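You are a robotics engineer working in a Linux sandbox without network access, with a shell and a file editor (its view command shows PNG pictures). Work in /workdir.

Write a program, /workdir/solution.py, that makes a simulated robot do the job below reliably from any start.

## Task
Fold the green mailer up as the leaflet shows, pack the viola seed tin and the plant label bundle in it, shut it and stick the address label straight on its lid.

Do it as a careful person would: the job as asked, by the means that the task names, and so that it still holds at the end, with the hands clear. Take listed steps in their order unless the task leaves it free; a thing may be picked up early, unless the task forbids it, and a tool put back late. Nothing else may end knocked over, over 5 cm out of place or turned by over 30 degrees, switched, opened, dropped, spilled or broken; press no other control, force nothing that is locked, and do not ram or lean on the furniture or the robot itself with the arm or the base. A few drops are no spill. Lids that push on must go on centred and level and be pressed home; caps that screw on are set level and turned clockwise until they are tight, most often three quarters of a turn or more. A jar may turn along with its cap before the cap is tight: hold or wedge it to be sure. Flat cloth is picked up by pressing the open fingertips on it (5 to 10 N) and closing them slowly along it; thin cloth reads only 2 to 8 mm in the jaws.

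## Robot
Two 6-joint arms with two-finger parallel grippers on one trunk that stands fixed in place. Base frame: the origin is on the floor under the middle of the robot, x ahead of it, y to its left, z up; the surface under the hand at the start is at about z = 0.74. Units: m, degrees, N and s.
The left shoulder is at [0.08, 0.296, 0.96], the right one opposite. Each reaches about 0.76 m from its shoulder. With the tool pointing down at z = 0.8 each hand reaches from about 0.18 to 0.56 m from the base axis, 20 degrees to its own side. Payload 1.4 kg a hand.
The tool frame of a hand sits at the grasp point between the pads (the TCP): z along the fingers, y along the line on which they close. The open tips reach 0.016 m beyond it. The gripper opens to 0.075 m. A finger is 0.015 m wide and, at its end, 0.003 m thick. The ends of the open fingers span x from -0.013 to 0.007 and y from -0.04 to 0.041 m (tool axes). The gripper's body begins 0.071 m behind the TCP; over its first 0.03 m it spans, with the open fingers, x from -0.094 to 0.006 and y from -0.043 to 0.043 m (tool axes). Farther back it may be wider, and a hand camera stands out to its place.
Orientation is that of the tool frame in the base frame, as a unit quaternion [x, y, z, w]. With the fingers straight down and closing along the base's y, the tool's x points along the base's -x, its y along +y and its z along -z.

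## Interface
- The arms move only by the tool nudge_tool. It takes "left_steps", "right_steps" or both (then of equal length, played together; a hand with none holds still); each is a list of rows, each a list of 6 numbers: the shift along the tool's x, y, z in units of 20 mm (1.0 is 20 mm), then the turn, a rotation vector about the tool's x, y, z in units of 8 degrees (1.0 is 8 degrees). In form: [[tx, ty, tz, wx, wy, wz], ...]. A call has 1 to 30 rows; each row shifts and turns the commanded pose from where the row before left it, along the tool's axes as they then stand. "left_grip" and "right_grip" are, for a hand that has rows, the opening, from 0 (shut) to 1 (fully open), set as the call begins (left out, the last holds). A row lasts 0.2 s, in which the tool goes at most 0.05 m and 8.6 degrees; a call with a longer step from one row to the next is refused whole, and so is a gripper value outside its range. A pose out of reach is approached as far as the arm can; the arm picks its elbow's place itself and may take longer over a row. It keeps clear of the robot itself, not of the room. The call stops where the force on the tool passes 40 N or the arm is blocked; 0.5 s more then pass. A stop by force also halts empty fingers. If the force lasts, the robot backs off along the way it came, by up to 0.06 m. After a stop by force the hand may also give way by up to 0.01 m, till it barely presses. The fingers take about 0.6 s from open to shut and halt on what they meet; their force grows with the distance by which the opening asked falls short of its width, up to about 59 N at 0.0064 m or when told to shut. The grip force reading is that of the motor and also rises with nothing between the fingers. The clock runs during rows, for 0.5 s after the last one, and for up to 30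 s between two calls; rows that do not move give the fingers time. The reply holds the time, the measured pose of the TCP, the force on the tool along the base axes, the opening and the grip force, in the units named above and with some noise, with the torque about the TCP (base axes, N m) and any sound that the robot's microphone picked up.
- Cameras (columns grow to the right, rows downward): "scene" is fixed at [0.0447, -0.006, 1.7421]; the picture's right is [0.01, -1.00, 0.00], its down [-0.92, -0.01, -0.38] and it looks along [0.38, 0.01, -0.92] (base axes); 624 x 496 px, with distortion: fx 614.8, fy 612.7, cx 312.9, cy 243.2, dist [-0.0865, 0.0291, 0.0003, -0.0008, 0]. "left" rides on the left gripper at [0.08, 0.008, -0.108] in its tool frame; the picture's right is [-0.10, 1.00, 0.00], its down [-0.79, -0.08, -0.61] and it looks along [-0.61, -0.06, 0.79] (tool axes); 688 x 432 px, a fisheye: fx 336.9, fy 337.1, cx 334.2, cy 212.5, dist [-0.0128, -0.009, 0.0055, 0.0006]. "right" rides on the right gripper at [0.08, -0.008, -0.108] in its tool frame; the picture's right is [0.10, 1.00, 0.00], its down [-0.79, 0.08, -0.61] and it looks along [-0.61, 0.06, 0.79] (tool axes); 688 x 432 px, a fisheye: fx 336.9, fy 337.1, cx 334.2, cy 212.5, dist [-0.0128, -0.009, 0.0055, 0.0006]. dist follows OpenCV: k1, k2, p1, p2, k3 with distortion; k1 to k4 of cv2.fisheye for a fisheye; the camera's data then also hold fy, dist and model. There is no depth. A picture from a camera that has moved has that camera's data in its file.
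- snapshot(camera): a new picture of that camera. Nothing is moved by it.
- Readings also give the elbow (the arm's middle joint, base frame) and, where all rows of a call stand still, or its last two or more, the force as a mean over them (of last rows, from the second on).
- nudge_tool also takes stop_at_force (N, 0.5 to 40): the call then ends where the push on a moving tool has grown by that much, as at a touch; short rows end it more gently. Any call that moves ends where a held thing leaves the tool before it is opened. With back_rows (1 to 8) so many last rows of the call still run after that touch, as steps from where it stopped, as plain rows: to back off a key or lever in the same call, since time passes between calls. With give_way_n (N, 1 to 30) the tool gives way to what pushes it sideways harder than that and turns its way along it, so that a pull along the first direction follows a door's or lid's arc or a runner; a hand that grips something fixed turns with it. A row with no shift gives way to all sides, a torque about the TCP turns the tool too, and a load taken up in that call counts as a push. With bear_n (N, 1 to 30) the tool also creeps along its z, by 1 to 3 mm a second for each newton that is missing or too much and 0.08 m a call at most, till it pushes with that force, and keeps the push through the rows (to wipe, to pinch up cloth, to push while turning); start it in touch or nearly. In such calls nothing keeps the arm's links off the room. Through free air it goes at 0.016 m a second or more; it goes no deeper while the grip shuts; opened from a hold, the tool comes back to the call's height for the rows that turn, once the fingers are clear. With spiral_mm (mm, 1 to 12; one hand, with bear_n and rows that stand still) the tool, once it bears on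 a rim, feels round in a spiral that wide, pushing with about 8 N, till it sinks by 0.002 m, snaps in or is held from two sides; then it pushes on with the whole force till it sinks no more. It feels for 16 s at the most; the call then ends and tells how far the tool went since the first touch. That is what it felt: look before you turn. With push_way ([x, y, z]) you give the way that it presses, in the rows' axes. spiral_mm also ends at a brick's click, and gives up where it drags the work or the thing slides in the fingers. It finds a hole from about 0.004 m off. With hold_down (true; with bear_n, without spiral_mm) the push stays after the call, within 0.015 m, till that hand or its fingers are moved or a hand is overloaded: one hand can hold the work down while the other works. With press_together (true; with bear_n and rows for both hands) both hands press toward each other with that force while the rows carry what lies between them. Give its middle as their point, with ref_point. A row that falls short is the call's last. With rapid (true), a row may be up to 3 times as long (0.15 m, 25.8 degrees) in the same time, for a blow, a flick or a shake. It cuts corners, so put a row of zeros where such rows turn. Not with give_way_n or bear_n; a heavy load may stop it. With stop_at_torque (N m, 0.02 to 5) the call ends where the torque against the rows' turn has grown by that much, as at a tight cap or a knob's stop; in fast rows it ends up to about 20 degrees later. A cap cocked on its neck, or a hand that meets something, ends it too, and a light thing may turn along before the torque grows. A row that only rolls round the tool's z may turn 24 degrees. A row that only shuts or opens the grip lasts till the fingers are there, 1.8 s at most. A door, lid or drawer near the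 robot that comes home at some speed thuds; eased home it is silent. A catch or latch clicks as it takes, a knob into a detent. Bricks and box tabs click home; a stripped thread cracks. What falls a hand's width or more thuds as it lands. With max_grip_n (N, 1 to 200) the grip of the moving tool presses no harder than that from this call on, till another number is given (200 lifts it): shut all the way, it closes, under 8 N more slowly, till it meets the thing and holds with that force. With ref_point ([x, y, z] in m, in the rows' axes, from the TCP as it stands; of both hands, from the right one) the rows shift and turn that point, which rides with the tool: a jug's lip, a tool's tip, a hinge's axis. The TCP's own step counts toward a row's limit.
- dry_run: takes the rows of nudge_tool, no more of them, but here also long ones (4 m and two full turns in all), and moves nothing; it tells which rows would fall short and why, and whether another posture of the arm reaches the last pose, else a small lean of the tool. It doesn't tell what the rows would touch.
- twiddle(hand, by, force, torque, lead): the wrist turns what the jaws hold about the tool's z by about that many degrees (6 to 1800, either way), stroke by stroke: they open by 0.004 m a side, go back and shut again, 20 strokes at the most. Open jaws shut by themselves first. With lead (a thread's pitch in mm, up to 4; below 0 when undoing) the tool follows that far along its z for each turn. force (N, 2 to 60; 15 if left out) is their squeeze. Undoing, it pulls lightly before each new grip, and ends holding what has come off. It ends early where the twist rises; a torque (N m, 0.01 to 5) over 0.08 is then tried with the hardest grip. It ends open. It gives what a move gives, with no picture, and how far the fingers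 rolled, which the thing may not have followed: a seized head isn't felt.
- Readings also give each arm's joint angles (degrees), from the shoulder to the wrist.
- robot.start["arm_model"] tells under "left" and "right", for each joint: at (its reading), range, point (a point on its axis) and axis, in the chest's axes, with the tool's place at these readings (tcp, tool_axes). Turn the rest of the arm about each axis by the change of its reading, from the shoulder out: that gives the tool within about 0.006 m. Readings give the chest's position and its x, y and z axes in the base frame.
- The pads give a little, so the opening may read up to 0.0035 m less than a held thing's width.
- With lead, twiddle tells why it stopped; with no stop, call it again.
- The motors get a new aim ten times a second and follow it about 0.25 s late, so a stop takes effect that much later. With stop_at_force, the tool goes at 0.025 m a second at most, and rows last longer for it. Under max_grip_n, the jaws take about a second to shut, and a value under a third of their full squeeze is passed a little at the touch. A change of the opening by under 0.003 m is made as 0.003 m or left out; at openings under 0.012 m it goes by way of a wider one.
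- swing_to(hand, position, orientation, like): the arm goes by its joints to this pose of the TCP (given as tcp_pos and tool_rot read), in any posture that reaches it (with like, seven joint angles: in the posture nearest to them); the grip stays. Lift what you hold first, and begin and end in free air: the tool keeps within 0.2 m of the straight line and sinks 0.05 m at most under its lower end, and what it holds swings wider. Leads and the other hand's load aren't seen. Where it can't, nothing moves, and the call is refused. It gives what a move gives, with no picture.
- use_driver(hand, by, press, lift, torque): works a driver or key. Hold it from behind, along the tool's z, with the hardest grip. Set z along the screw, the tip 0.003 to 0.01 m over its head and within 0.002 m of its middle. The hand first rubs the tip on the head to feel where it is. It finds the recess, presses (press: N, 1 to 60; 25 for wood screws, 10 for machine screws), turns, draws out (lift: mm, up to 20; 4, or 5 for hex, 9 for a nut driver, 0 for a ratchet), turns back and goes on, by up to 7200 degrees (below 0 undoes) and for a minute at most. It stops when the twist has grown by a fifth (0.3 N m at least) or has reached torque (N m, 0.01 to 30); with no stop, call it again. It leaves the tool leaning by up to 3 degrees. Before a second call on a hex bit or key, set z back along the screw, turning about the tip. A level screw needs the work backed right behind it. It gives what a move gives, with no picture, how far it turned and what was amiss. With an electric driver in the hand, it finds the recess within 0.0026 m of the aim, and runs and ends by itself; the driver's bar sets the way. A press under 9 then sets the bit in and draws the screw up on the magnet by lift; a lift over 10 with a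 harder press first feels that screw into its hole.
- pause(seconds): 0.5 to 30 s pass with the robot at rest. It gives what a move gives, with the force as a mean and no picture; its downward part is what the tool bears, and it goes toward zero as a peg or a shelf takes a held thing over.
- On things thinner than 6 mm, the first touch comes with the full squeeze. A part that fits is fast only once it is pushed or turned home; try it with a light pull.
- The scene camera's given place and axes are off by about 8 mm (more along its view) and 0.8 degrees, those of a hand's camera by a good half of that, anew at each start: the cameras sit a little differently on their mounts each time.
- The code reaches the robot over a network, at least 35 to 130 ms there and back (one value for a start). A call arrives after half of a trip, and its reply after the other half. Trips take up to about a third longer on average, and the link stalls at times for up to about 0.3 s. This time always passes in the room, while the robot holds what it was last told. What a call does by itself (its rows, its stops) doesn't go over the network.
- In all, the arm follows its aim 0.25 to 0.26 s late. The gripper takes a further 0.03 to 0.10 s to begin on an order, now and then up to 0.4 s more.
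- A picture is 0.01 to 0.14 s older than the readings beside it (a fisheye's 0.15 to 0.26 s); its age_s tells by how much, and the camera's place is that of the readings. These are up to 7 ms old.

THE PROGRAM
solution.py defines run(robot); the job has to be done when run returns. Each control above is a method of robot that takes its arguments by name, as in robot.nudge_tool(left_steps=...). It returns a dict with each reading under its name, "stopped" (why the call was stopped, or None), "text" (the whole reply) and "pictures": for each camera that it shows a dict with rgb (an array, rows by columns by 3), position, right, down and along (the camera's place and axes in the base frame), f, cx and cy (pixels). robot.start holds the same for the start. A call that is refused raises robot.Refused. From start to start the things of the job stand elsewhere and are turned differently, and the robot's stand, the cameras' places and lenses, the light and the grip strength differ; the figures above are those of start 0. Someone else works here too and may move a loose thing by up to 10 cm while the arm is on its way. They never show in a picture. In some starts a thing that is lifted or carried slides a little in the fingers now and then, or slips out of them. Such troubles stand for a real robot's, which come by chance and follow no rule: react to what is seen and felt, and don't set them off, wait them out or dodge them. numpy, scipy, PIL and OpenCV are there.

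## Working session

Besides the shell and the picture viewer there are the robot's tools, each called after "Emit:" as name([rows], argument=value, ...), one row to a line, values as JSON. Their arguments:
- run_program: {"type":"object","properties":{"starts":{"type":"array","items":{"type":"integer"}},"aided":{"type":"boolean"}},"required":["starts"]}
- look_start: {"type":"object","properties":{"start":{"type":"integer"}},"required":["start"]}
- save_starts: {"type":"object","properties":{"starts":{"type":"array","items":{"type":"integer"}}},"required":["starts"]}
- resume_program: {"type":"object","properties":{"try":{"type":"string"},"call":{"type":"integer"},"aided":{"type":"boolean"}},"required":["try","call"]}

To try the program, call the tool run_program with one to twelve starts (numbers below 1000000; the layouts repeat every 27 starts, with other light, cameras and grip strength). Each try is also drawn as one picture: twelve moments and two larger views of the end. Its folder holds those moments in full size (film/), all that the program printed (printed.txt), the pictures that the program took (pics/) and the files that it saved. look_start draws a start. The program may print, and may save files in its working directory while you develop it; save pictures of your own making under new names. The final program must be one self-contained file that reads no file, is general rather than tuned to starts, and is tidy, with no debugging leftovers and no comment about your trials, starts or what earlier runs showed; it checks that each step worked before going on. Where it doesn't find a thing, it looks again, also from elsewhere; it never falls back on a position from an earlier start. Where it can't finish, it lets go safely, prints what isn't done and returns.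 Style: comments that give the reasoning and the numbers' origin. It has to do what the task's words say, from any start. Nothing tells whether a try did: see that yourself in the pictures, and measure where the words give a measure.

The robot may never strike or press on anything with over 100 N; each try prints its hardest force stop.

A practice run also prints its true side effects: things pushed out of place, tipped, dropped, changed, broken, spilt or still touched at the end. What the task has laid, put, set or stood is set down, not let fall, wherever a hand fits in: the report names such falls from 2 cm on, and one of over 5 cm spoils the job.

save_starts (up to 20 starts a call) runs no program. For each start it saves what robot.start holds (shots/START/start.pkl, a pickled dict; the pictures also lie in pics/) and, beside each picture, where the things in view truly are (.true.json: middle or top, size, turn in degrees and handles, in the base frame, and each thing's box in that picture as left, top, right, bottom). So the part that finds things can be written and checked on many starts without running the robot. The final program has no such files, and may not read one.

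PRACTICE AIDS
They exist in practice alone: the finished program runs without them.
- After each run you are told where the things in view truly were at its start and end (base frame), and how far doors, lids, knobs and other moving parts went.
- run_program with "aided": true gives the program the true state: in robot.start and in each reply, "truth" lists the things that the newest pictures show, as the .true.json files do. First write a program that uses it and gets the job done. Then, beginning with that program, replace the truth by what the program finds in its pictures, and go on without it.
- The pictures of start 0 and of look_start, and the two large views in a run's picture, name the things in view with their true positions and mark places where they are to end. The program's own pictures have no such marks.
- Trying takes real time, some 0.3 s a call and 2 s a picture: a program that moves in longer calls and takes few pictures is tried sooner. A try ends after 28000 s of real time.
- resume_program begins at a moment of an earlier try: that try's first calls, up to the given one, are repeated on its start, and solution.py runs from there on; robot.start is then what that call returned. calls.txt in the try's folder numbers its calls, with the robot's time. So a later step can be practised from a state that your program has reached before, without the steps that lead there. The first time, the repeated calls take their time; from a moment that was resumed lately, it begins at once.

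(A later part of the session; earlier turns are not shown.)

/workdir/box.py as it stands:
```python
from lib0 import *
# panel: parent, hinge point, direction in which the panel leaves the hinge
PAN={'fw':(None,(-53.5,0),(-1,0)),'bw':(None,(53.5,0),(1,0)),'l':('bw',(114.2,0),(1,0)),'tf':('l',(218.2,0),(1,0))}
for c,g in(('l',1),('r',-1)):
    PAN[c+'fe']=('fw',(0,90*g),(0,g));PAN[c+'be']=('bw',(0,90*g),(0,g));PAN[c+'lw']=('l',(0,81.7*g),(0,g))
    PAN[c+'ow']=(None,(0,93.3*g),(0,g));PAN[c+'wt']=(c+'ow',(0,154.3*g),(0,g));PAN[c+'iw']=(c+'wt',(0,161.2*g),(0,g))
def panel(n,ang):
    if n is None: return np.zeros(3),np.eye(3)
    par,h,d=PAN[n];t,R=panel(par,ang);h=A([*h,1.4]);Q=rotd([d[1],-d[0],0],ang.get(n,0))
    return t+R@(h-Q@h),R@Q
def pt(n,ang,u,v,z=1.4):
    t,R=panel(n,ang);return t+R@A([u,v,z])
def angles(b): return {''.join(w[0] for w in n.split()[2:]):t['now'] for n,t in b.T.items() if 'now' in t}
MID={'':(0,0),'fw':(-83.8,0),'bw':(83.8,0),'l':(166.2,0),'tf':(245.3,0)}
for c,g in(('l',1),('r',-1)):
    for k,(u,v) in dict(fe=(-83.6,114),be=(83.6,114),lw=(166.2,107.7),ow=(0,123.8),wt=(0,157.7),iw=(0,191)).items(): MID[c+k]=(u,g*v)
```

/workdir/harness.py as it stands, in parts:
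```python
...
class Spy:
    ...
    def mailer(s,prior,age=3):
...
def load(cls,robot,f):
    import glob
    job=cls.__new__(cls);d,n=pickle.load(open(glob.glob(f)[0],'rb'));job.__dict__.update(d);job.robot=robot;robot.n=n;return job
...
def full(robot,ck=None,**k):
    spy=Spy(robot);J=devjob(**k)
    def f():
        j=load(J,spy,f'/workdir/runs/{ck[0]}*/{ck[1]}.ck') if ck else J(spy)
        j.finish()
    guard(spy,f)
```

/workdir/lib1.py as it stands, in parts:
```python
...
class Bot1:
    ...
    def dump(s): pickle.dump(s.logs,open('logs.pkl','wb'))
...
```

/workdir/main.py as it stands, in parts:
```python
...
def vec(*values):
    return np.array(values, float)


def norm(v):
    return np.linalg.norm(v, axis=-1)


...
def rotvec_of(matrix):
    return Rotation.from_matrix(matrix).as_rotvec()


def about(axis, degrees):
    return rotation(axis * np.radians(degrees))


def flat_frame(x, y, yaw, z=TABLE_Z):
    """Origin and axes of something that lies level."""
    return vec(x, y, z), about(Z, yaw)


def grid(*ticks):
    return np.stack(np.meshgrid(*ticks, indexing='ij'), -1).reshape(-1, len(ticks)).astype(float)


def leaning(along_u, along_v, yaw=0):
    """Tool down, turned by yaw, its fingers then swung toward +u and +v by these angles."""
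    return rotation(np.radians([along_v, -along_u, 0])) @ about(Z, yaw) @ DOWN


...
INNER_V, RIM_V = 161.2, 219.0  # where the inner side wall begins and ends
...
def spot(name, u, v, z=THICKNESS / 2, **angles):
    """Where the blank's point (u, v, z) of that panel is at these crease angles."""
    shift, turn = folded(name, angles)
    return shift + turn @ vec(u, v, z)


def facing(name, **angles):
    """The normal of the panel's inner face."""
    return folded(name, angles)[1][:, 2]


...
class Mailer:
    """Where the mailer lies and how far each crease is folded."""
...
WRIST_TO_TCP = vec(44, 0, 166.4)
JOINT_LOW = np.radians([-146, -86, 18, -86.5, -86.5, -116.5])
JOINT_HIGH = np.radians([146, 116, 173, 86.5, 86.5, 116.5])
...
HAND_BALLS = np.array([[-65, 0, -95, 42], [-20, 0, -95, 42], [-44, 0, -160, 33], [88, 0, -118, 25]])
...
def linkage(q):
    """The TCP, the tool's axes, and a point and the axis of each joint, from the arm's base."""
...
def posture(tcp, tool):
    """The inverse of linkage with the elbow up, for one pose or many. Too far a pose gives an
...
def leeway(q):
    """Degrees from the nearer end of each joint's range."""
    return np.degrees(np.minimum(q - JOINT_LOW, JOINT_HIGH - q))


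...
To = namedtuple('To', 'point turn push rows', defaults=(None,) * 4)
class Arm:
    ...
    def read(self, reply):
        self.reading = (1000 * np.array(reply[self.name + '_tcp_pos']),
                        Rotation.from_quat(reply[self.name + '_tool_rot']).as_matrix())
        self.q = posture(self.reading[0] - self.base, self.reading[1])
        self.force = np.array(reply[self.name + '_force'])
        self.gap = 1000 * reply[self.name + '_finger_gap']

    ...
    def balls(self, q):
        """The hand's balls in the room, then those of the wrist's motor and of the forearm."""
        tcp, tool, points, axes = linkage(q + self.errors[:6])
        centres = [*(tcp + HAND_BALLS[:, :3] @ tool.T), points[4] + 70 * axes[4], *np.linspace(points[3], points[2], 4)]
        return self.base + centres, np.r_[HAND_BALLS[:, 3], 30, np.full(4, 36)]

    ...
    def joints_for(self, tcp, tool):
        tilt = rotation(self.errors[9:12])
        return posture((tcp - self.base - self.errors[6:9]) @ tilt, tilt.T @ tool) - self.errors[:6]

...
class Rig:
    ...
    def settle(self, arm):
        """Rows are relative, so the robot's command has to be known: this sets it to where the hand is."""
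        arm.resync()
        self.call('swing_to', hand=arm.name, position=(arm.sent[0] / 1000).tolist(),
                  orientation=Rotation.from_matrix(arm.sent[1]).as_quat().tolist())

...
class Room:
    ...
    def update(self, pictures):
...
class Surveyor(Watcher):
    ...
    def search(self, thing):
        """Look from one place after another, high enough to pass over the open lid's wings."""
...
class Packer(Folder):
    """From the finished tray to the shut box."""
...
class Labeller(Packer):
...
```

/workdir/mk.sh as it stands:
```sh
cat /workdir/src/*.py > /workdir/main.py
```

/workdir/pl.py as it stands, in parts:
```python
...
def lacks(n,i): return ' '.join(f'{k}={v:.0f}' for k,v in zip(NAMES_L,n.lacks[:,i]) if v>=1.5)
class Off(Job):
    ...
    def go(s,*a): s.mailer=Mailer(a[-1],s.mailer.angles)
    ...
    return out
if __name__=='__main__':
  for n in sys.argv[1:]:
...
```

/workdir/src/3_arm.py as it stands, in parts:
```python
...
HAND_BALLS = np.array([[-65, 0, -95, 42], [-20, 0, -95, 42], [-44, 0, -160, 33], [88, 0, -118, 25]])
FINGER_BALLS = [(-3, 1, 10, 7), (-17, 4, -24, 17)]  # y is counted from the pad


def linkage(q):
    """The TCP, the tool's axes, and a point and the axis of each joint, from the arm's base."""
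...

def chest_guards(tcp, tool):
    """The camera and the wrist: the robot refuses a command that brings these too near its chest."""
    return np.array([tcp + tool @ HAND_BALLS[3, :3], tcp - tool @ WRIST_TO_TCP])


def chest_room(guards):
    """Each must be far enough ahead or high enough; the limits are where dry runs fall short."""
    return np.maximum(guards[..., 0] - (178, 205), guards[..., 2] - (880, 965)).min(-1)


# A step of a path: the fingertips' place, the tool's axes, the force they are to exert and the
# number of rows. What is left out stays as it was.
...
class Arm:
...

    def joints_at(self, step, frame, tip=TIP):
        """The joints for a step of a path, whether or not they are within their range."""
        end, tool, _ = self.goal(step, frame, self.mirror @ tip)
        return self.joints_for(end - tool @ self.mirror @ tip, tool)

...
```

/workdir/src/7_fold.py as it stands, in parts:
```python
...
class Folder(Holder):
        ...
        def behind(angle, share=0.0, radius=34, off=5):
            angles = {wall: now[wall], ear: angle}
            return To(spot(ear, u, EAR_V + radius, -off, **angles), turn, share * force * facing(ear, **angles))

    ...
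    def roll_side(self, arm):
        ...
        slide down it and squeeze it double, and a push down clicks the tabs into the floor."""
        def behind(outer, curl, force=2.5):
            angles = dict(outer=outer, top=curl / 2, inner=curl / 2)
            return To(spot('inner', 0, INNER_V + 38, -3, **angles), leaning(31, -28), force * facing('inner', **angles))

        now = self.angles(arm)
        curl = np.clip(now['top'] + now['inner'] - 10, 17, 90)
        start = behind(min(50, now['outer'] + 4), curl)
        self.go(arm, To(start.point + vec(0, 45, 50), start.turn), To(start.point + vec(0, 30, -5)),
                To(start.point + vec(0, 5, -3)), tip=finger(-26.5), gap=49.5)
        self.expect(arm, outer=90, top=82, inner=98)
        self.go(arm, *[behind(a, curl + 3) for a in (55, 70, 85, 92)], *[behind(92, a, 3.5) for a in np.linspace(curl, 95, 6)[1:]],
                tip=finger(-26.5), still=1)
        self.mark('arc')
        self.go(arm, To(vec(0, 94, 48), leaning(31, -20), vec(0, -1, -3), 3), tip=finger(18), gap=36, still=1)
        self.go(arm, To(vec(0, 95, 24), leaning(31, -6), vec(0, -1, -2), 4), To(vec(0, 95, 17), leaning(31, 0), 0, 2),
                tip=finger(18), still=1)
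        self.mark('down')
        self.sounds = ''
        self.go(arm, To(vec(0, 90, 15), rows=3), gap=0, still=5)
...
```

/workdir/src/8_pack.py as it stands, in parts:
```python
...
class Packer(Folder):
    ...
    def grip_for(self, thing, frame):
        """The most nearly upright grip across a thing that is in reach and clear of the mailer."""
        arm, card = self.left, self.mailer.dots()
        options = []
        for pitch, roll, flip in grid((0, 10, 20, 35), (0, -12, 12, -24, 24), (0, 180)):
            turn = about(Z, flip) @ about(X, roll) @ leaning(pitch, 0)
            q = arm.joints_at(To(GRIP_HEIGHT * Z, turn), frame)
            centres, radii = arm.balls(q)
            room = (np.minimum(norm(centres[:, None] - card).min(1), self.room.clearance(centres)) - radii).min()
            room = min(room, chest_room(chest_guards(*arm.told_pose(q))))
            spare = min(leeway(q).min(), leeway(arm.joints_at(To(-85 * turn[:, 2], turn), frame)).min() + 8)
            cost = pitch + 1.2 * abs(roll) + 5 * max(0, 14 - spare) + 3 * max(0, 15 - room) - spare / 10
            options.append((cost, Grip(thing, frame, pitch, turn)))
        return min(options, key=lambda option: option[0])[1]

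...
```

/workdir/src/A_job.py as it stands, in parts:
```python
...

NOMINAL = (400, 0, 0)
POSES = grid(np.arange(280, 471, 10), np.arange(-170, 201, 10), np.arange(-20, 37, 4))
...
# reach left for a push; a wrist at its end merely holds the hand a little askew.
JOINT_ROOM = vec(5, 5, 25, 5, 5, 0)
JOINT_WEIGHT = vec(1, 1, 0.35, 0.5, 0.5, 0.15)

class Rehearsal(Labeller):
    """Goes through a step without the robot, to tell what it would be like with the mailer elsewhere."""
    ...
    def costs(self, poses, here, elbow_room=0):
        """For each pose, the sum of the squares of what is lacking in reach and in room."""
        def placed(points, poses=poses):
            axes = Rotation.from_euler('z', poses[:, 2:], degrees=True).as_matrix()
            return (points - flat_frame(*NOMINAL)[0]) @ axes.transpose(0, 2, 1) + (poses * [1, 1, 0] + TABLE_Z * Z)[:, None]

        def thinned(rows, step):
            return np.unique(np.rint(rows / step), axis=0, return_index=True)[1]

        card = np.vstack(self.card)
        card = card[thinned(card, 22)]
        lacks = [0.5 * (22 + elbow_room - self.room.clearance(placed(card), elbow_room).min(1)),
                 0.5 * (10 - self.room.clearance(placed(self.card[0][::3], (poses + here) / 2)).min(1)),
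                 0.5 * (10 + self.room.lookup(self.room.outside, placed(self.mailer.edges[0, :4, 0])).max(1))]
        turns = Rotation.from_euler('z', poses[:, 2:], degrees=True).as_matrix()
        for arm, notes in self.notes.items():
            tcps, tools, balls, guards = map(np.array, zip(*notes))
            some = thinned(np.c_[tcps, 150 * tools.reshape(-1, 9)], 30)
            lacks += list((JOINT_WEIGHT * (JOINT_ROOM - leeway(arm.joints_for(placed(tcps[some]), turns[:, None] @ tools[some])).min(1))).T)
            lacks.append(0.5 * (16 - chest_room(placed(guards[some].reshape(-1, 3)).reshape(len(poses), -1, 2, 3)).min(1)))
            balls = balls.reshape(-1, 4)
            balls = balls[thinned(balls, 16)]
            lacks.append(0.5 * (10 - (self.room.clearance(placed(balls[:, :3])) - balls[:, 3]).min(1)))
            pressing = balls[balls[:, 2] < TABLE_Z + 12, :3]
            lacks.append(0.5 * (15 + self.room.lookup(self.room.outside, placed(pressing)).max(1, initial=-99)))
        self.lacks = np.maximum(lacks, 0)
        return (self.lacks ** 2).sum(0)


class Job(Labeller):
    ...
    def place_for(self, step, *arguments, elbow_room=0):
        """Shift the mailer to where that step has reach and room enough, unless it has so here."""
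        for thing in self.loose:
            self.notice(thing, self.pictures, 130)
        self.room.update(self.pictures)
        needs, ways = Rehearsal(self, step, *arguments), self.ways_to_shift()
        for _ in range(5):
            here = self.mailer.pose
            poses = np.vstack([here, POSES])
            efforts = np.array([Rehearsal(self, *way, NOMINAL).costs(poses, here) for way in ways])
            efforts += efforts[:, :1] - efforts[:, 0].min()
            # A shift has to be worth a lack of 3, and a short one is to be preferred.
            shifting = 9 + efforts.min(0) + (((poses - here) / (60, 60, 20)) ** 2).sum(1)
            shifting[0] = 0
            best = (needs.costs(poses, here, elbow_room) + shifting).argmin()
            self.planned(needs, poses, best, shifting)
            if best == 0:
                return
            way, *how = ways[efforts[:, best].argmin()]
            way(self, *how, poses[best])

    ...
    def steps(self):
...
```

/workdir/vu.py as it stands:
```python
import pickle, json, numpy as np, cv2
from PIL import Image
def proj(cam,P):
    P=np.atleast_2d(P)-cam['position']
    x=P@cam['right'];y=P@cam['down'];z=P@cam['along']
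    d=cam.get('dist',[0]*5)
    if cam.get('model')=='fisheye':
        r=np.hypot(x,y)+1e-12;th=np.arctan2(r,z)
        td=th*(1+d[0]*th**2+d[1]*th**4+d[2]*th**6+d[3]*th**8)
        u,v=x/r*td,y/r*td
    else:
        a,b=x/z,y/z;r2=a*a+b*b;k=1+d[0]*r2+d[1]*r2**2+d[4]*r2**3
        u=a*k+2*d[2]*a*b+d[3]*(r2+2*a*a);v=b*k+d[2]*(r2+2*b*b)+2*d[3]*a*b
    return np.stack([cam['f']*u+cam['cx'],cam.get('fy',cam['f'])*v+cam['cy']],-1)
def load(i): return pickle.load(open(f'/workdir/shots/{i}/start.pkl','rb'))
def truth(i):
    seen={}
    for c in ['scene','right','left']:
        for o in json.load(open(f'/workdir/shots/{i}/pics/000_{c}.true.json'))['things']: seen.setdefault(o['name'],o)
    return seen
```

```bash
cd /workdir && python - <<'EOF'
s=open('/workdir/src/A_job.py').read()
s=s.replace('''JOINT_ROOM = vec(5, 5, 25, 5, 5, 0)
''','''EASY_LOW, EASY_HIGH = JOINT_LOW + np.radians([5, 5, 25, 5, 5, 0]), JOINT_HIGH - np.radians([5, 5, 3, 5, 5, 0])
''')
s=s.replace('''            lacks += list((JOINT_WEIGHT * (JOINT_ROOM - leeway(arm.joints_for(placed(tcps[some]), turns[:, None] @ tools[some])).min(1))).T)
''','''            q = arm.joints_for(placed(tcps[some]), turns[:, None] @ tools[some])
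            lacks += list((JOINT_WEIGHT * np.degrees(np.maximum(EASY_LOW - q, q - EASY_HIGH)).max(1)).T)
''')
s=s.replace("(((poses - here) / (60, 60, 20)) ** 2).sum(1)","norm((poses - here) / (90, 90, 30)) ** 2 + norm((poses - NOMINAL) / (40, 50, 14)) ** 2")
s=s.replace("NOMINAL = (400, 0, 0)","NOMINAL = (390, 10, 4)")
open('/workdir/src/A_job.py','w').write(s)
s=open('/workdir/src/7_fold.py').read()
s=s.replace('''        def behind(outer, curl, force=2.5):
            angles = dict(outer=outer, top=curl / 2, inner=curl / 2)
            return To(spot('inner', 0, INNER_V + 38, -3, **angles), leaning(31, -28), force * facing('inner', **angles))
''','''        def behind(outer, curl, force=3):
            angles = dict(outer=outer, top=curl - 15, inner=15)
            return To(spot('inner', 0, INNER_V + 18, -3, **angles), leaning(31, -28), force * facing('inner', **angles))
''')
s=s.replace("*[behind(92, a, 3.5) for a in np.linspace(curl, 95, 6)[1:]]","*[behind(92, a, 5.5) for a in np.linspace(curl, 105, 6)[1:]]")
open('/workdir/src/7_fold.py','w').write(s)
EOF
sh mk.sh; cat > pl2.py <<'EOF'
"lacks of each step at given poses"
from pl import *
D=pickle.load(open(f'/workdir/runs/093_start18/s2.ck','rb'))[0]
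j=Off.__new__(Off);j.__dict__.update(D);j.mailer=Mailer(NOMINAL);j.room.obstacles={k:v*0+500 for k,v in j.room.obstacles.items()}
P=np.array(eval(sys.argv[1]),float)
for title,step,*args in j.steps()[1:]:
    if step is Job.pack: step,args=Packer.stow,(args[0],10)
    elif step is Job.label: step=Labeller.stick
    r=Rehearsal(j,step,*args);r.costs(P,P[0]);print(f'{title[:26]:26}',' | '.join(lacks(r,i) for i in range(len(P))))
    j.mailer=Mailer(j.mailer.pose,r.mailer.angles);j.locked=r.locked
EOF
python pl2.py "[(362,22,10),(390,10,4),(420,0,0),(390,10,20)]"
```

```text
lift the back wall          |  | Lj2=13 | 
fold the back wall         Lchest=7 |  | Lj5=3 | Lchest=10
fold the front wall        Lj2=4 Lchest=29 Ledge=11 | Lchest=6 |  | Lj2=4 Lj5=6 Lchest=27 Ledge=6
fold the right ears        Lchest=2 |  |  | 
fold the left ears         Lchest=7 |  |  | Lchest=6
fold the left side wall    Lchest=23 | Lchest=13 |  | Lj2=2 Lchest=29
fold the right side wall   Lchest=13 | Lchest=5 |  | Lchest=5
pack the seed tin          Lchest=4 |  |  | Lchest=4
pack the label bundle      Lchest=4 |  |  | Lchest=4
fold the tuck flap         Rchest=2 | Rchest=2 |  | Lj5=4
fold the left wing         Rchest=2 | Rchest=2 |  | 
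fold the right wing        Lchest=13 Rj2=7 Rj3=9 | Lchest=5 Rj2=3 Rj3=5 | Rj2=7 Rj3=7 | Lchest=5 Rj2=37 Rj3=17
shut the lid                | Lj2=3 Lj3=2 | Lj2=17 Lj3=6 | 
stick on the label         Rchest=38 | Rchest=29 | Rchest=14 | Rchest=23
```

```bash
cd /workdir && cut -c1-170 runs/091_start18/log.txt | tail -22; ls exp | tail -20; grep -l dry_run exp/*.py *.py
```

```text
471   at  | d [-0.  0.] 0.0 R[179 338  78][1 0 1]g34.0
      address label [ 205.3 -335.9   75. ] yaw -85.6 tilt 0 age 0
474   pinched  | d [0. 0.] 0.0 R[183 337  85][ 5 -1  8]g0.3
      address label [ 212.1 -335.4   86. ] yaw -85.6 tilt 0 age 0
477   up  | d [0. 0.] 0.0 
      address label [ 153.  -337.7  157. ] yaw -84.6 tilt 53 age 0
== checkpoint peeled call 478 clock 833.0
480   over  | d [-0.  0.] 0.0 R[-14  19 116][1 0 0]g0.3
      address label [  8.8 -20.5 100. ] yaw -88.5 tilt 38 age 0
483   touch  | d [-0. -0.] -0.0 R[-14  20 101][ 0  1 -1]g0.3
      address label [  9.8 -20.5  88. ] yaw -88.5 tilt 35 age 0
486   down  | d [-1. -0.] -0.4 R[-28  20  65][0 1 0]g0.3
      address label [  1.5 -20.2  68. ] yaw -89.2 tilt 4 age 0
== checkpoint laid call 487 clock 842.9
490   pinned  | d [-1. -0.] -0.3 L[ 11 -14  66][0 1 5]g0.0 R[-28  20  65][0 1 0]g0.3
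      address label [  1.6 -20.2  68. ] yaw -89.2 tilt 3 age 0
494   out  | d [-1. -0.] -0.3 L[ 11 -14  66][0 1 5]g0.0 R[-61  19  70][0 0 0]g12.2
      address label [ -0.4 -20.1  63. ] yaw -89.3 tilt 3 age 0
498   free  | d [-1. -0.] -0.3 
      address label [ -0.4 -20.   62. ] yaw -89.2 tilt 3 age 0
510 LOOK [368.1  29.8   1.2] 
      address label [ -0.5 -19.8  62. ] yaw -89.2 tilt 3 age 0
e45.py
e46.py
e47.py
e48.py
e49.py
e5.py
e50.py
e51.py
e52.py
e53.py
e54.py
e55.py
e56.py
e57.py
e58.py
e59.py
e6.py
e7.py
e8.py
e9.py
exp/e1.py
```

View /workdir/runs/094_start18/film.png

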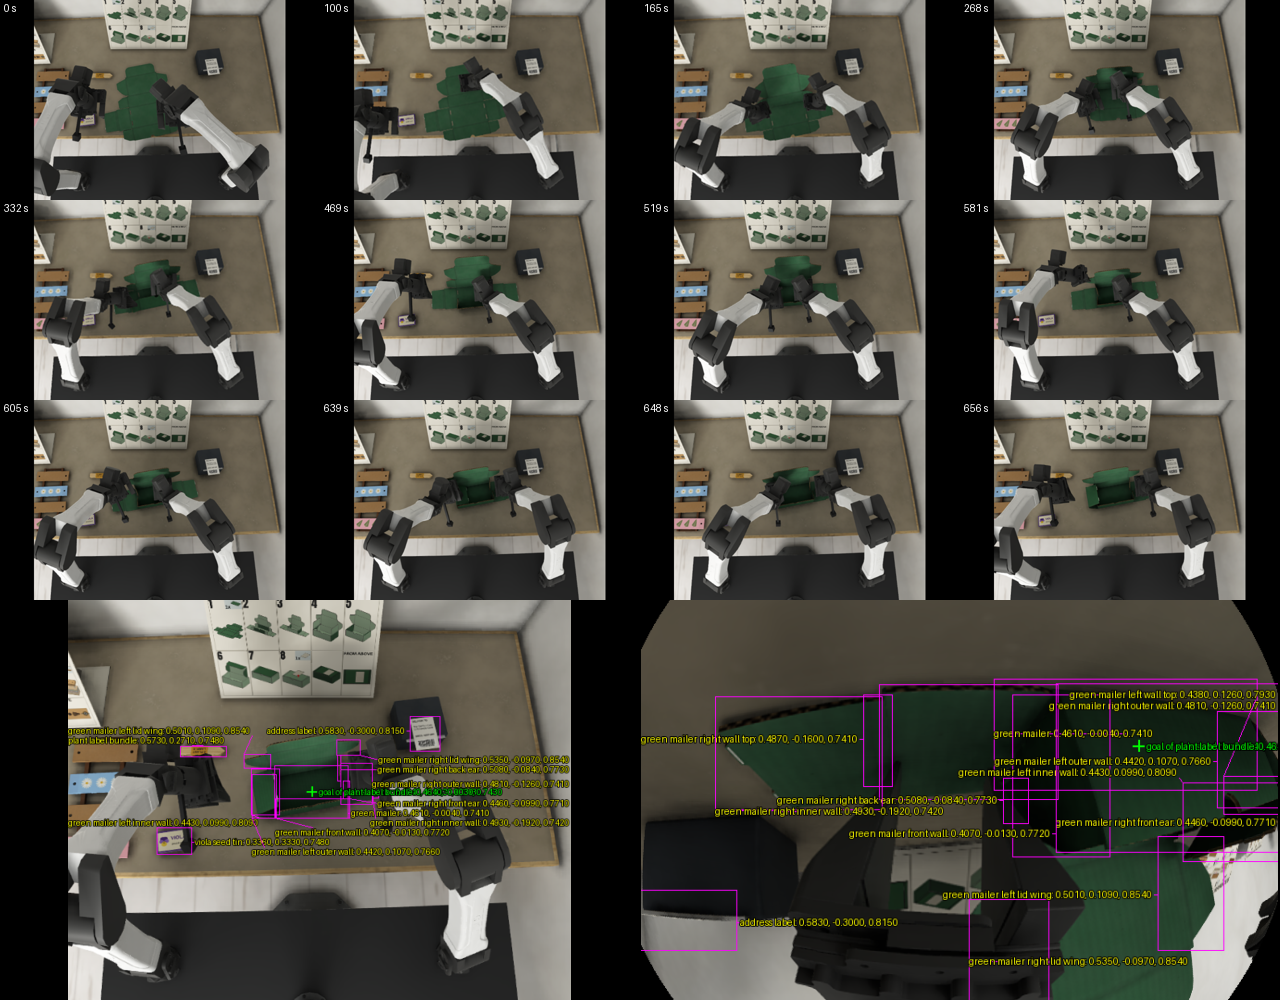

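```bash
cd /workdir && grep -rh "out of reach\|short by" runs/0[6-9]*/log.txt runs/0[6-9]*/printed.txt 2>/dev/null | cut -c1-260 | sort | uniq | head -20; ls runs/094_start18 runs/094_start18/film
```

```text
  ! 142 left hand out of reach, approached as far as the arm can: row 1 (row 1: the arm would meet the other arm; short by 0.008 m and 2.0
  ! 148 right hand out of reach, approached as far as the arm can: row 1 (row 1: joint 3, 4 at its end (1 is at the shoulder); short by 0.005 m and 4.0 degrees)
  ! 2 left hand out of reach, approached as far as the arm can: row 1 (row 1: the arm can't take that pose from this posture; short by 0
  ! 385 right hand out of reach, approached as far as the arm can: row 2 (row 2: the arm would meet the robot's body; short by 0.014 m and
  ! 5 left hand out of reach, approached as far as the arm can: row 6 (row 6: joint 6 at its end (1 is at the shoulder); short by 0.001 
  ! 54 left hand out of reach, approached as far as the arm can: row 11 (row 11: the arm would meet the robot's body; short by 0.02 m and 0.0 degrees)
  ! 60 left hand out of reach, approached as far as the arm can: row 1 (row 1: the arm would meet the robot's body; short by 0.004 m and 0.0 degrees)
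  ! 64 right hand out of reach, approached as far as the arm can: row 4 (row 4: the arm would meet the robot's body; short by 0.014 m and 3.0 degrees)
  ! 70 right hand out of reach, approached as far as the arm can: row 1 (row 1: the arm would meet the robot's body; short by 0.005 m and 0.0 degrees)
  ! 84 left hand out of reach, approached as far as the arm can: row 12 (row 12: the arm would meet the robot's body; short by 0.004 m an
  ! 86 left hand out of reach, approached as far as the arm can: row 1 (row 1: the arm can't take that pose from this posture; short by 0
runs/094_start18:
calls.txt
film
film.png
log.txt
logs.pkl
looks.pkl
pics
printed.txt
s2.ck
s3.ck
s4.ck
s5.ck
s6.ck
solution.py

runs/094_start18/film:
00_0s.png
01_100s.png
02_165s.png
03_268s.png
04_332s.png
05_469s.png
06_519s.png
07_581s.png
08_605s.png
09_639s.png
10_648s.png
11_656s.png
```

```bash
cd /workdir && cat > pl3.py <<'EOF'
"collect the hand poses of all steps"
from pl import *
D=pickle.load(open(f'/workdir/runs/093_start18/s2.ck','rb'))[0]
j=Off.__new__(Off);j.__dict__.update(D);j.mailer=Mailer(NOMINAL);out=[]
for title,step,*args in j.steps()[1:]:
    if step is Job.pack: step,args=Packer.stow,(args[0],10)
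    elif step is Job.label: step=Labeller.stick
    r=Rehearsal(j,step,*args)
    for a,n in r.notes.items(): out+=[(a.mirror@tcp,a.mirror@tool@a.mirror) for tcp,tool,*_ in n]
    j.mailer=Mailer(j.mailer.pose,r.mailer.angles);j.locked=r.locked
pickle.dump(out,open('/workdir/v/poses.pkl','wb'));print(len(out))
EOF
python pl3.py; cat > solution.py <<'EOF'
import sys;sys.path.insert(0,'/workdir')
from harness import *
def run(robot):
    j=Job(robot);L,R=j.arms
    for a in j.arms: j.settle(a)
    j.go(R,To(vec(260,480,200),leaning(5,0)),frame=flat_frame(0,0,0));j.go(L,To(vec(400,200,150),leaning(5,0)),frame=flat_frame(0,0,0));j.settle(L)
    P=pickle.load(open('/workdir/v/poses.pkl','rb'));rng=np.random.default_rng(0);out=[]
    t0,R0=L.sent
    while len(out)<700:
        tcp,tool=P[rng.integers(len(P))]
        if len(out)%4==0: tool=leaning(rng.uniform(20,65),0,rng.choice([-90,0]));tcp=vec(390,rng.uniform(0,400),rng.uniform(760,880))
        tool=about(Z,rng.uniform(-25,25))@tool;a=tcp+vec(40,rng.uniform(-80,120),0);b=a*[0,1,1]+60*X
        if leeway(L.joints_for(a,tool)).min()<0: continue
        rows=[np.r_[(a-t0)@R0/20,np.degrees(rotvec_of(R0.T@tool))/8].tolist()]+[np.r_[(b-a)@tool/20/12,0,0,0].tolist()]*12
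        out.append((a,b,tool,robot.dry_run(left_steps=rows)['text']))
    pickle.dump((out,L.base),open('probe.pkl','wb'))
EOF
```

```text
770
```

Emit:
run_program(starts=[18], aided=true)

```text
start 18: the program ran to its end; ended at 73 s after 705 calls; force stops 0; side effects: none; picture: runs/095_start18/film.png
truly, at the start (base frame, m): green mailer middle [0.361, 0.026, 0.741], turned -80.0 degrees; viola seed tin middle [0.336, 0.333, 0.748], turned -84.0 degrees; green mailer inside top [0.365, 0.027, 0.743], turned -80.0 degrees; plant label bundle middle [0.573, 0.271, 0.748], turned 88.0 degrees; address label middle [0.583, -0.3, 0.815], turned -84.0 degrees; green mailer left inner wall middle [0.327, 0.214, 0.741], turned to 0.0 degrees (shut 90.0, open 0.0); green mailer left wall top middle [0.333, 0.182, 0.741], turned to 0.0 degrees (shut 90.0, open 0.0); green mailer left outer wall middle [0.339, 0.148, 0.741], turned to -0.0 degrees (shut 90.0, open 0.0); green mailer left front ear middle [0.259, 0.123, 0.741], turned to -0.0 degrees (shut 90.0, open 0.0); green mailer left back ear middle [0.422, 0.152, 0.741], turned to 0.0 degrees (shut 90.0, open 0.0); green mailer right front ear middle [0.3, -0.1, 0.741], turned to -0.0 degrees (shut 90.0, open 0.0); green mailer front wall middle [0.278, 0.011, 0.741], turned to 0.0 degrees (shut 90.0, open 0.0); green mailer right outer wall middle [0.383, -0.096, 0.741], turned to -0.0 degrees (shut 90.0, open 0.0); green mailer right wall top middle [0.389, -0.129, 0.741], turned to 0.0 degrees (shut 90.0, open 0.0); green mailer right inner wall middle [0.395, -0.162, 0.741], turned to 0.0 degrees (shut 90.0, open 0.0); green mailer left lid wing middle [0.506, 0.158, 0.741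], turned to 0.0 degrees (shut 90.0, open 0.0)
truly, at the end (base frame, m): green mailer middle [0.361, 0.026, 0.741], turned -80.0 degrees; viola seed tin middle [0.336, 0.333, 0.748], turned -84.0 degrees; green mailer inside top [0.365, 0.027, 0.743], turned -80.0 degrees; plant label bundle middle [0.573, 0.271, 0.748], turned 88.0 degrees; address label middle [0.583, -0.3, 0.815], turned -84.0 degrees; green mailer left back ear middle [0.422, 0.152, 0.741], turned to 0.0 degrees (shut 90.0, open 0.0); green mailer left wall top middle [0.333, 0.182, 0.741], turned to 0.0 degrees (shut 90.0, open 0.0); green mailer left inner wall middle [0.327, 0.214, 0.741], turned to 0.0 degrees (shut 90.0, open 0.0); green mailer left outer wall middle [0.339, 0.148, 0.741], turned to -0.0 degrees (shut 90.0, open 0.0); green mailer left lid wing middle [0.506, 0.158, 0.741], turned to 0.0 degrees (shut 90.0, open 0.0); green mailer left front ear middle [0.259, 0.123, 0.741], turned to -0.0 degrees (shut 90.0, open 0.0); green mailer back wall middle [0.444, 0.041, 0.741], turned to -0.0 degrees (shut 90.0, open 0.0); green mailer lid middle [0.525, 0.056, 0.741], turned to -0.0 degrees (shut 90.0, open 0.0); green mailer front wall middle [0.278, 0.011, 0.741], turned to 0.0 degrees (shut 90.0, open 0.0); green mailer tuck flap middle [0.602, 0.07, 0.741], turned to -0.0 degrees (shut 90.0, open 0.0); green mailer right back ear middle [0.462, -0.071, 0.741], turned to 0.0 degrees (shut 90.0, open 0.0)
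truly, parts that move: green mailer left inner wall turns from 90 (shut) to 0 (open) degrees: 0 at the start, 0 to 0 on the way, 0 at the end; green mailer left wall top turns from 90 (shut) to 0 (open) degrees: 0 at the start, 0 to 0 on the way, 0 at the end; green mailer left outer wall turns from 90 (shut) to 0 (open) degrees: -0 at the start, -0 to -0 on the way, -0 at the end; green mailer left front ear turns from 90 (shut) to 0 (open) degrees: -0 at the start, -0 to -0 on the way, -0 at the end; green mailer left back ear turns from 90 (shut) to 0 (open) degrees: 0 at the start, 0 to 0 on the way, 0 at the end; green mailer right front ear turns from 90 (shut) to 0 (open) degrees: -0 at the start, -0 to -0 on the way, -0 at the end; green mailer front wall turns from 90 (shut) to 0 (open) degrees: 0 at the start, 0 to 0 on the way, 0 at the end; green mailer right outer wall turns from 90 (shut) to 0 (open) degrees: -0 at the start, -0 to -0 on the way, -0 at the end
```

```bash
cd /workdir && python - <<'EOF'
import pickle,glob,re,collections
out,base=pickle.load(open(glob.glob('/workdir/runs/095*/probe.pkl')[0],'rb'))
for o in out[:4]: print(o[0].round(),o[3][:420].replace('\n',' // '))
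print(collections.Counter(re.search(r'row \d+: ([a-z\' ]+)',o[3]).group(1) if re.search(r'row \d+: ',o[3]) else o[3][:40] for o in out))
EOF
```

```text
[430. 119. 762.] left hand would fall short: row 5, 6, 7, 8, 9, 10, 11, 12, 13 (row 5: the arm would meet the robot's body; short by 0.008 m and 0.0 degrees; no clear posture reaches the last pose from here)
[407. 241. 774.] left hand would fall short: row 5, 6, 7, 8, 9, 10, 11, 12, 13 (row 5: the arm would meet the robot's body; short by 0.026 m and 0.0 degrees; no clear posture reaches the last pose from here)
[397. 181. 780.] left hand would fall short: row 5, 6, 7, 8, 9, 10, 11, 12, 13 (row 5: the arm would meet the robot's body; short by 0.03 m and 0.0 degrees; no clear posture reaches the last pose from here)
[434.  97. 821.] left hand would fall short: row 9, 10, 11, 12, 13 (row 9: the arm would meet the robot's body; short by 0.031 m and 0.0 degrees; no clear posture reaches the last pose from here)
Counter({"the arm would meet the robot's body": 664, 'joint ': 29, 'every row is in reach': 7})
```

```bash
cd /workdir && cat > ko.py <<'EOF'
import pickle,glob,re
from harness import *
import matplotlib;matplotlib.use('Agg');import matplotlib.pyplot as plt
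out,base=pickle.load(open(glob.glob('/workdir/runs/095*/probe.pkl')[0],'rb'));B=[]
for a,b,tool,t in out:
    m=re.search(r"\(row (\d+): the arm would meet the robot's body; short by ([\d.]+) m",t)
    if m and int(m.group(1))>1:
        r=int(m.group(1))-1;B.append((a+(b-a)*r/12+1000*float(m.group(2))*X,tool))
T=np.array([b[0] for b in B]);R=np.array([b[1] for b in B])
if __name__=='__main__':
    print(len(B));fig,ax=plt.subplots(2,3,figsize=(15,9))
    for k,(n,p) in enumerate((('cam',HAND_BALLS[3,:3]),('wrist',-WRIST_TO_TCP),('tcp',0*X))):
        P=T+R@p;ax[0,k].scatter(P[:,0],P[:,2],c=P[:,1],s=8,cmap='jet');ax[0,k].set_title(n+' x-z');ax[1,k].scatter(P[:,0],P[:,1],c=P[:,2],s=8,cmap='jet');ax[0,k].grid();ax[1,k].grid()
    plt.tight_layout();plt.savefig('v/a.png',dpi=75)
EOF
python ko.py
```

```text
Traceback (most recent call last):
  File "/workdir/ko.py", line 3, in <module>
    import matplotlib;matplotlib.use('Agg');import matplotlib.pyplot as plt
    ^^^^^^^^^^^^^^^^^
ModuleNotFoundError: No module named 'matplotlib'
```

View /workdir/v/a.png

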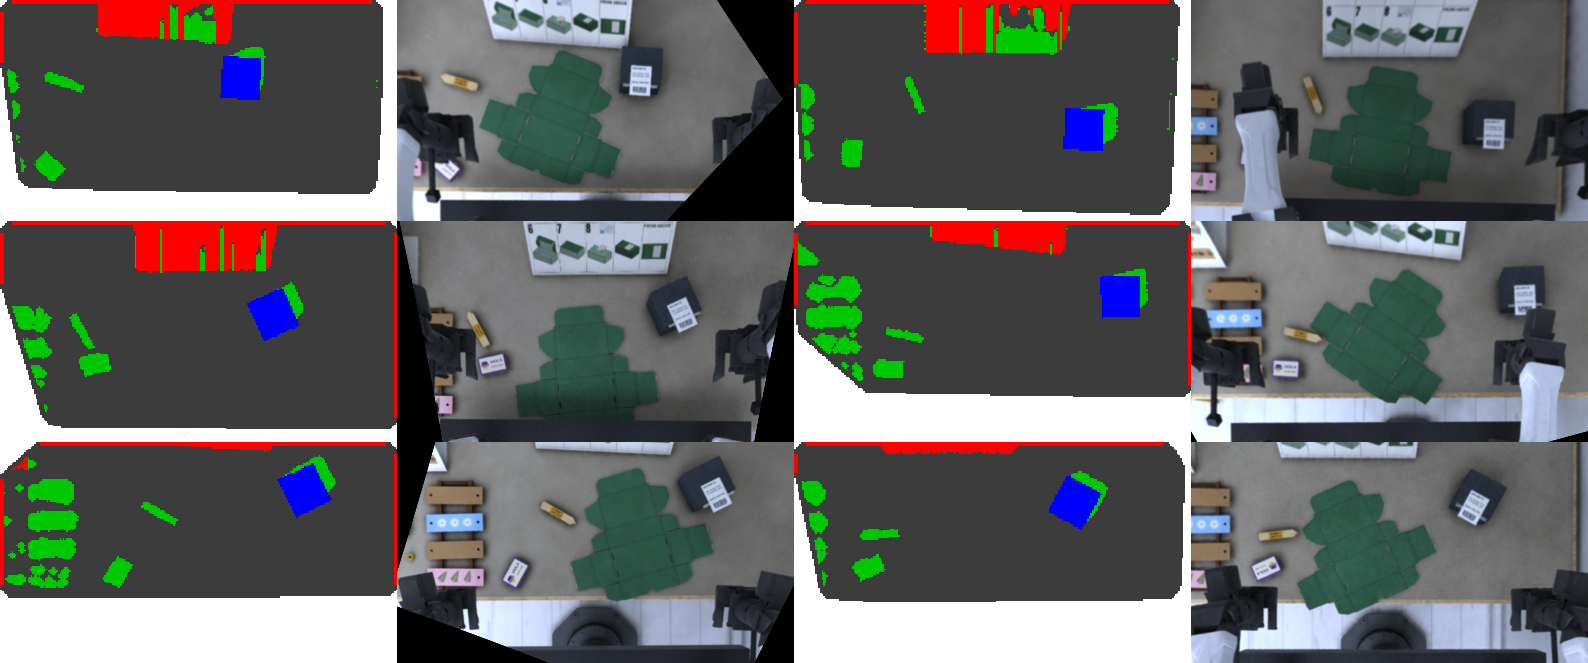

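```bash
cd /workdir && python - <<'EOF'
s=open('ko.py').read()
s=s.replace("import matplotlib;matplotlib.use('Agg');import matplotlib.pyplot as plt\n","")
s=s[:s.index("if __name__")]+'''def scatter(x,y,c,title,xr,yr,W=420,H=380):
    im=np.full((H,W,3),255,np.uint8);f=lambda a,b:(int((a-xr[0])/(xr[1]-xr[0])*W),int(H-(b-yr[0])/(yr[1]-yr[0])*H))
    for t in range(-1000,1500,50):
        cv2.line(im,f(t,yr[0]),f(t,yr[1]),(220,)*3);cv2.line(im,f(xr[0],t),f(xr[1],t),(220,)*3)
        cv2.putText(im,str(t),(f(t,0)[0],H-3),0,0.35,(0,0,0));cv2.putText(im,str(t),(0,f(0,t)[1]),0,0.35,(0,0,0))
    col=cv2.applyColorMap(((c-c.min())/np.ptp(c)*255).astype(np.uint8)[:,None],cv2.COLORMAP_JET)[:,0]
    for a,b,k in zip(x,y,col): cv2.circle(im,f(a,b),2,k.tolist(),-1)
    cv2.putText(im,title,(40,15),0,0.5,(0,0,0));return im
if __name__=='__main__':
    print(len(B));cols=[]
    for k,(n,p) in enumerate((('cam',HAND_BALLS[3,:3]),('wrist',-WRIST_TO_TCP),('tcp',0*X))):
        P=T+R@p;cols.append(np.vstack([scatter(P[:,0],P[:,2],P[:,1],n+' x-z',(50,400),(730,1150)),scatter(P[:,0],P[:,1],P[:,2],n+' x-y',(50,400),(-250,600))]))
    cv2.imwrite('v/a.png',np.hstack(cols))
'''
open('ko.py','w').write(s)
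EOF
python ko.py
```

```text
664
```

View /workdir/v/a.png

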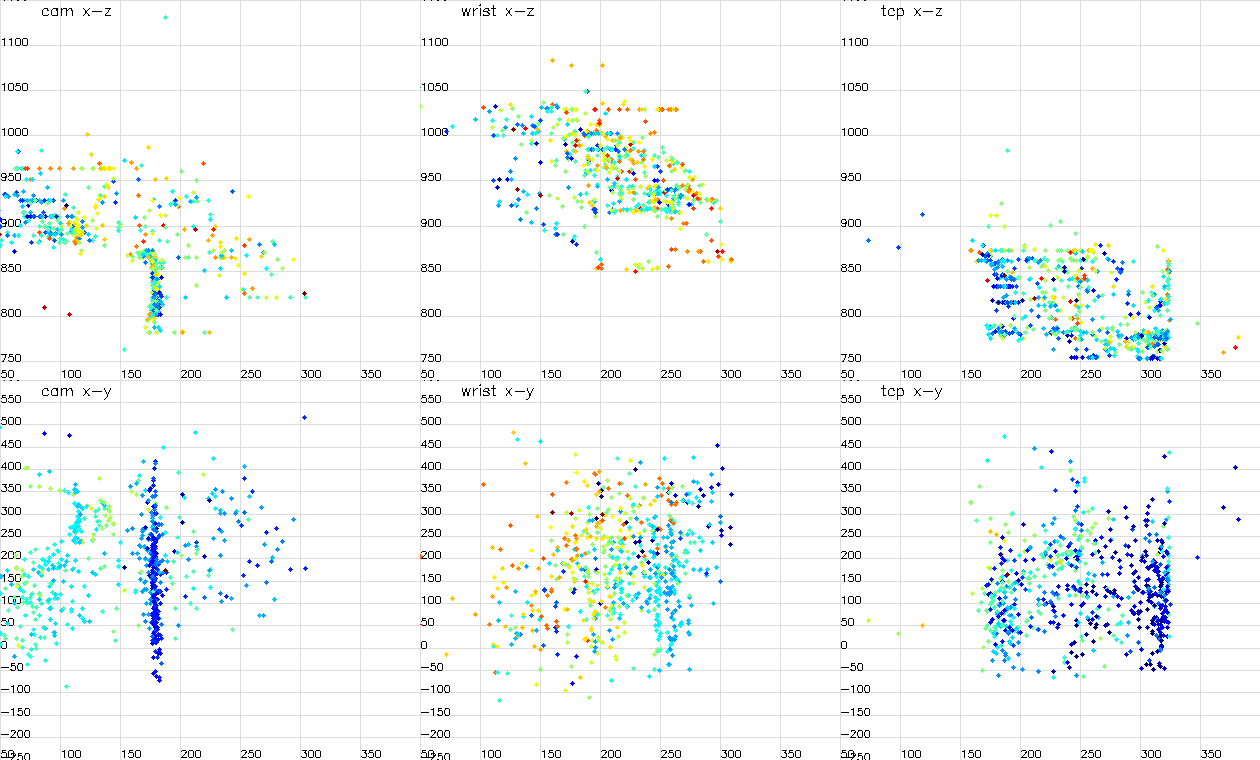

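```bash
cd /workdir && cat > ko2.py <<'EOF'
from ko import *
Q=posture(T-base,R);K=[linkage(q) for q in Q];PTS=np.array([k[2] for k in K])+base;AX=np.array([k[3] for k in K]);print(base)
def clear(x,detail=False):
    x0,z0,rb,z1=x[:4];balls=x[4:20].reshape(4,4)
    C=np.concatenate([T[:,None]+np.einsum('nij,bj->nbi',R,balls[:,:3]),(PTS[:,4]+x[20]*AX[:,4])[:,None],PTS[:,3:4]],1);rad=np.r_[balls[:,3],x[21],x[22]]
    def d(a,b): return np.hypot(np.maximum(a,0),np.maximum(b,0))+np.minimum(np.maximum(a,b),0)
    D=np.stack([d(C[...,0]-x0,C[...,2]-z0),d(norm(C[...,:2]-base[:2])-rb,C[...,2]-z1)],-1)-rad[:,None]
    return D.reshape(len(T),-1) if detail else D.min((1,2))
x0=np.r_[145,850,60,1000,88,0,-118,30,-44,0,-160,35,-25,0,-85,45,-3,0,0,20,70,35,40]
w=np.r_[.2,.2,.2,.1,[.2]*19]
x=least_squares(lambda x:np.r_[clear(x),(x-x0)*w],x0,loss='soft_l1',f_scale=3).x
print(x.round());D=clear(x,True);c=D.min(1);print(np.percentile(c,[1,5,25,50,75,95,99]))
for k in range(12):
    s=D.argmin(1)==k
    if s.any(): print(k//2,k%2,s.sum(),np.percentile(c[s],[5,50,95]))
EOF
python ko2.py
```

```text
[ 59.9 300.  960. ]
[ 152.  846.   42.  988.   84.    8. -115.   33.  -47.    2. -169.   50.  -53.    5.  -50.   87.  -33.   -3.   -2.   63.   70.   35.   61.]
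[-15.2 -10.5  -2.1   0.1   2.    9.3  12.8]
0 0 291 [-4.4  0.1  4. ]
0 1 69 [-13.    0.1  13.6]
1 0 12 [-3.1  0.1  2.8]
2 0 200 [-11.2   0.    9.1]
2 1 4 [ 0.1  6.2 20.1]
3 0 77 [-11.2   0.4   9.2]
5 0 3 [-1.1  1.6  1.6]
5 1 8 [-7.   0.1  5.9]
```

```bash
cd /workdir && python - <<'EOF'
s=open('/workdir/src/3_arm.py').read()
a=s.index('def chest_guards');b=s.index('# A step of a path')
s=s[:a]+'''def chest_guards(tcp, tool):
    return tcp + GUARD_BALLS[:, :3] @ tool.T


'''+s[b:]
s=s.replace('''FINGER_BALLS = [(-3, 1, 10, 7), (-17, 4, -24, 17)]  # y is counted from the pad
''','''FINGER_BALLS = [(-3, 1, 10, 7), (-17, 4, -24, 17)]  # y is counted from the pad
# The robot keeps a fatter hull than that off its own trunk. These balls fit where dry runs fall short.
GUARD_BALLS = np.array([[85, 0, -115, 33], [-53, 0, -50, 87], [-33, 0, 0, 63], [-47, 0, -169, 50]])
''')
s=s.replace('''    def joints_at(self''','''    def chest_room(self, guards):
        """From the guard balls to the trunk's beam and to this arm's own column on it."""
        def corner(out, up):
            return np.hypot(np.maximum(out, 0), np.maximum(up, 0)) + np.minimum(np.maximum(out, up), 0)

        beam = corner(guards[..., 0] - 152, guards[..., 2] - 846)
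        column = corner(norm(guards[..., :2] - self.base[:2]) - 42, guards[..., 2] - 988)
        return (np.minimum(beam, column) - GUARD_BALLS[:, 3]).min(-1)

    def joints_at(self''')
open('/workdir/src/3_arm.py','w').write(s)
s=open('/workdir/src/A_job.py').read()
s=s.replace("0.5 * (16 - chest_room(placed(guards[some].reshape(-1, 3)).reshape(len(poses), -1, 2, 3)).min(1))","0.5 * (14 - arm.chest_room(placed(guards[some].reshape(-1, 3)).reshape(len(poses), -1, 4, 3)).min(1))")
open('/workdir/src/A_job.py','w').write(s)
s=open('/workdir/src/8_pack.py').read()
s=s.replace("chest_room(chest_guards","arm.chest_room(chest_guards")
open('/workdir/src/8_pack.py','w').write(s)
EOF
sh mk.sh; python pl2.py "[(362,22,10),(390,10,4),(420,0,0),(390,10,20)]"
```

```text
lift the back wall          |  | Lj2=13 | 
fold the back wall         Lchest=17 |  | Lj5=3 | Lchest=12
fold the front wall        Lj2=4 Lchest=29 Ledge=11 | Lchest=7 |  | Lj2=4 Lj5=6 Lchest=27 Ledge=6
fold the right ears         |  |  | 
fold the left ears         Lchest=6 |  |  | Lchest=6
fold the left side wall    Lchest=23 | Lchest=10 |  | Lj2=2 Lchest=28
fold the right side wall   Lchest=13 |  |  | Lchest=2
pack the seed tin          Lchest=4 |  |  | Lchest=4
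pack the label bundle      Lchest=4 |  |  | Lchest=4
fold the tuck flap          |  |  | Lj5=4
fold the left wing          |  |  | 
fold the right wing        Lchest=13 Rj2=7 Rj3=9 | Rj2=3 Rj3=5 | Rj2=7 Rj3=7 | Lchest=2 Rj2=37 Rj3=17
shut the lid                | Lj2=3 Lj3=2 | Lj2=17 Lj3=6 | 
stick on the label         Rchest=10 |  |  | 
```

```bash
cd /workdir && sed -i 's/NOMINAL = (390, 10, 4)/NOMINAL = (400, 10, 2)/' src/A_job.py && sh mk.sh; cat > solution.py <<'EOF'
import sys;sys.path.insert(0,'/workdir')
from harness import *
def run(robot): full(robot,('093','s2'),troubles=2)
EOF
cat > lg.sh <<'EOF'
# lg.sh run [from-step]: the log without the noise
cat /workdir/runs/$1*/log.txt | awk -v s="== s${2:-0} " 'BEGIN{p=(s=="== s0 ")} index($0,s)==1{p=1} p' | sed -E 's/ +/ /g; s/\. / /g; s/\.\]/]/g; s/\[ /[/g' | cut -c1-${3:-170}
EOF
cat > br.sh <<'EOF'
# br.sh run...: plans, troubles and odd looks only
for d in $(for r in "$@"; do ls -d /workdir/runs/$r*; done); do echo "# $(basename $d) $(grep '^==' $d/log.txt | tail -1 | cut -c4-60)"; grep -E "TROUBLE|plan|Error|thud|ex 0|score|FINAL" $d/log.txt | sed -E 's/ +/ /g; s/\. / /g; s/\.\]/]/g; s/\[ /[/g; s/While trying to //' | cut -c1-150; done
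EOF
```

```text
(no output)
```

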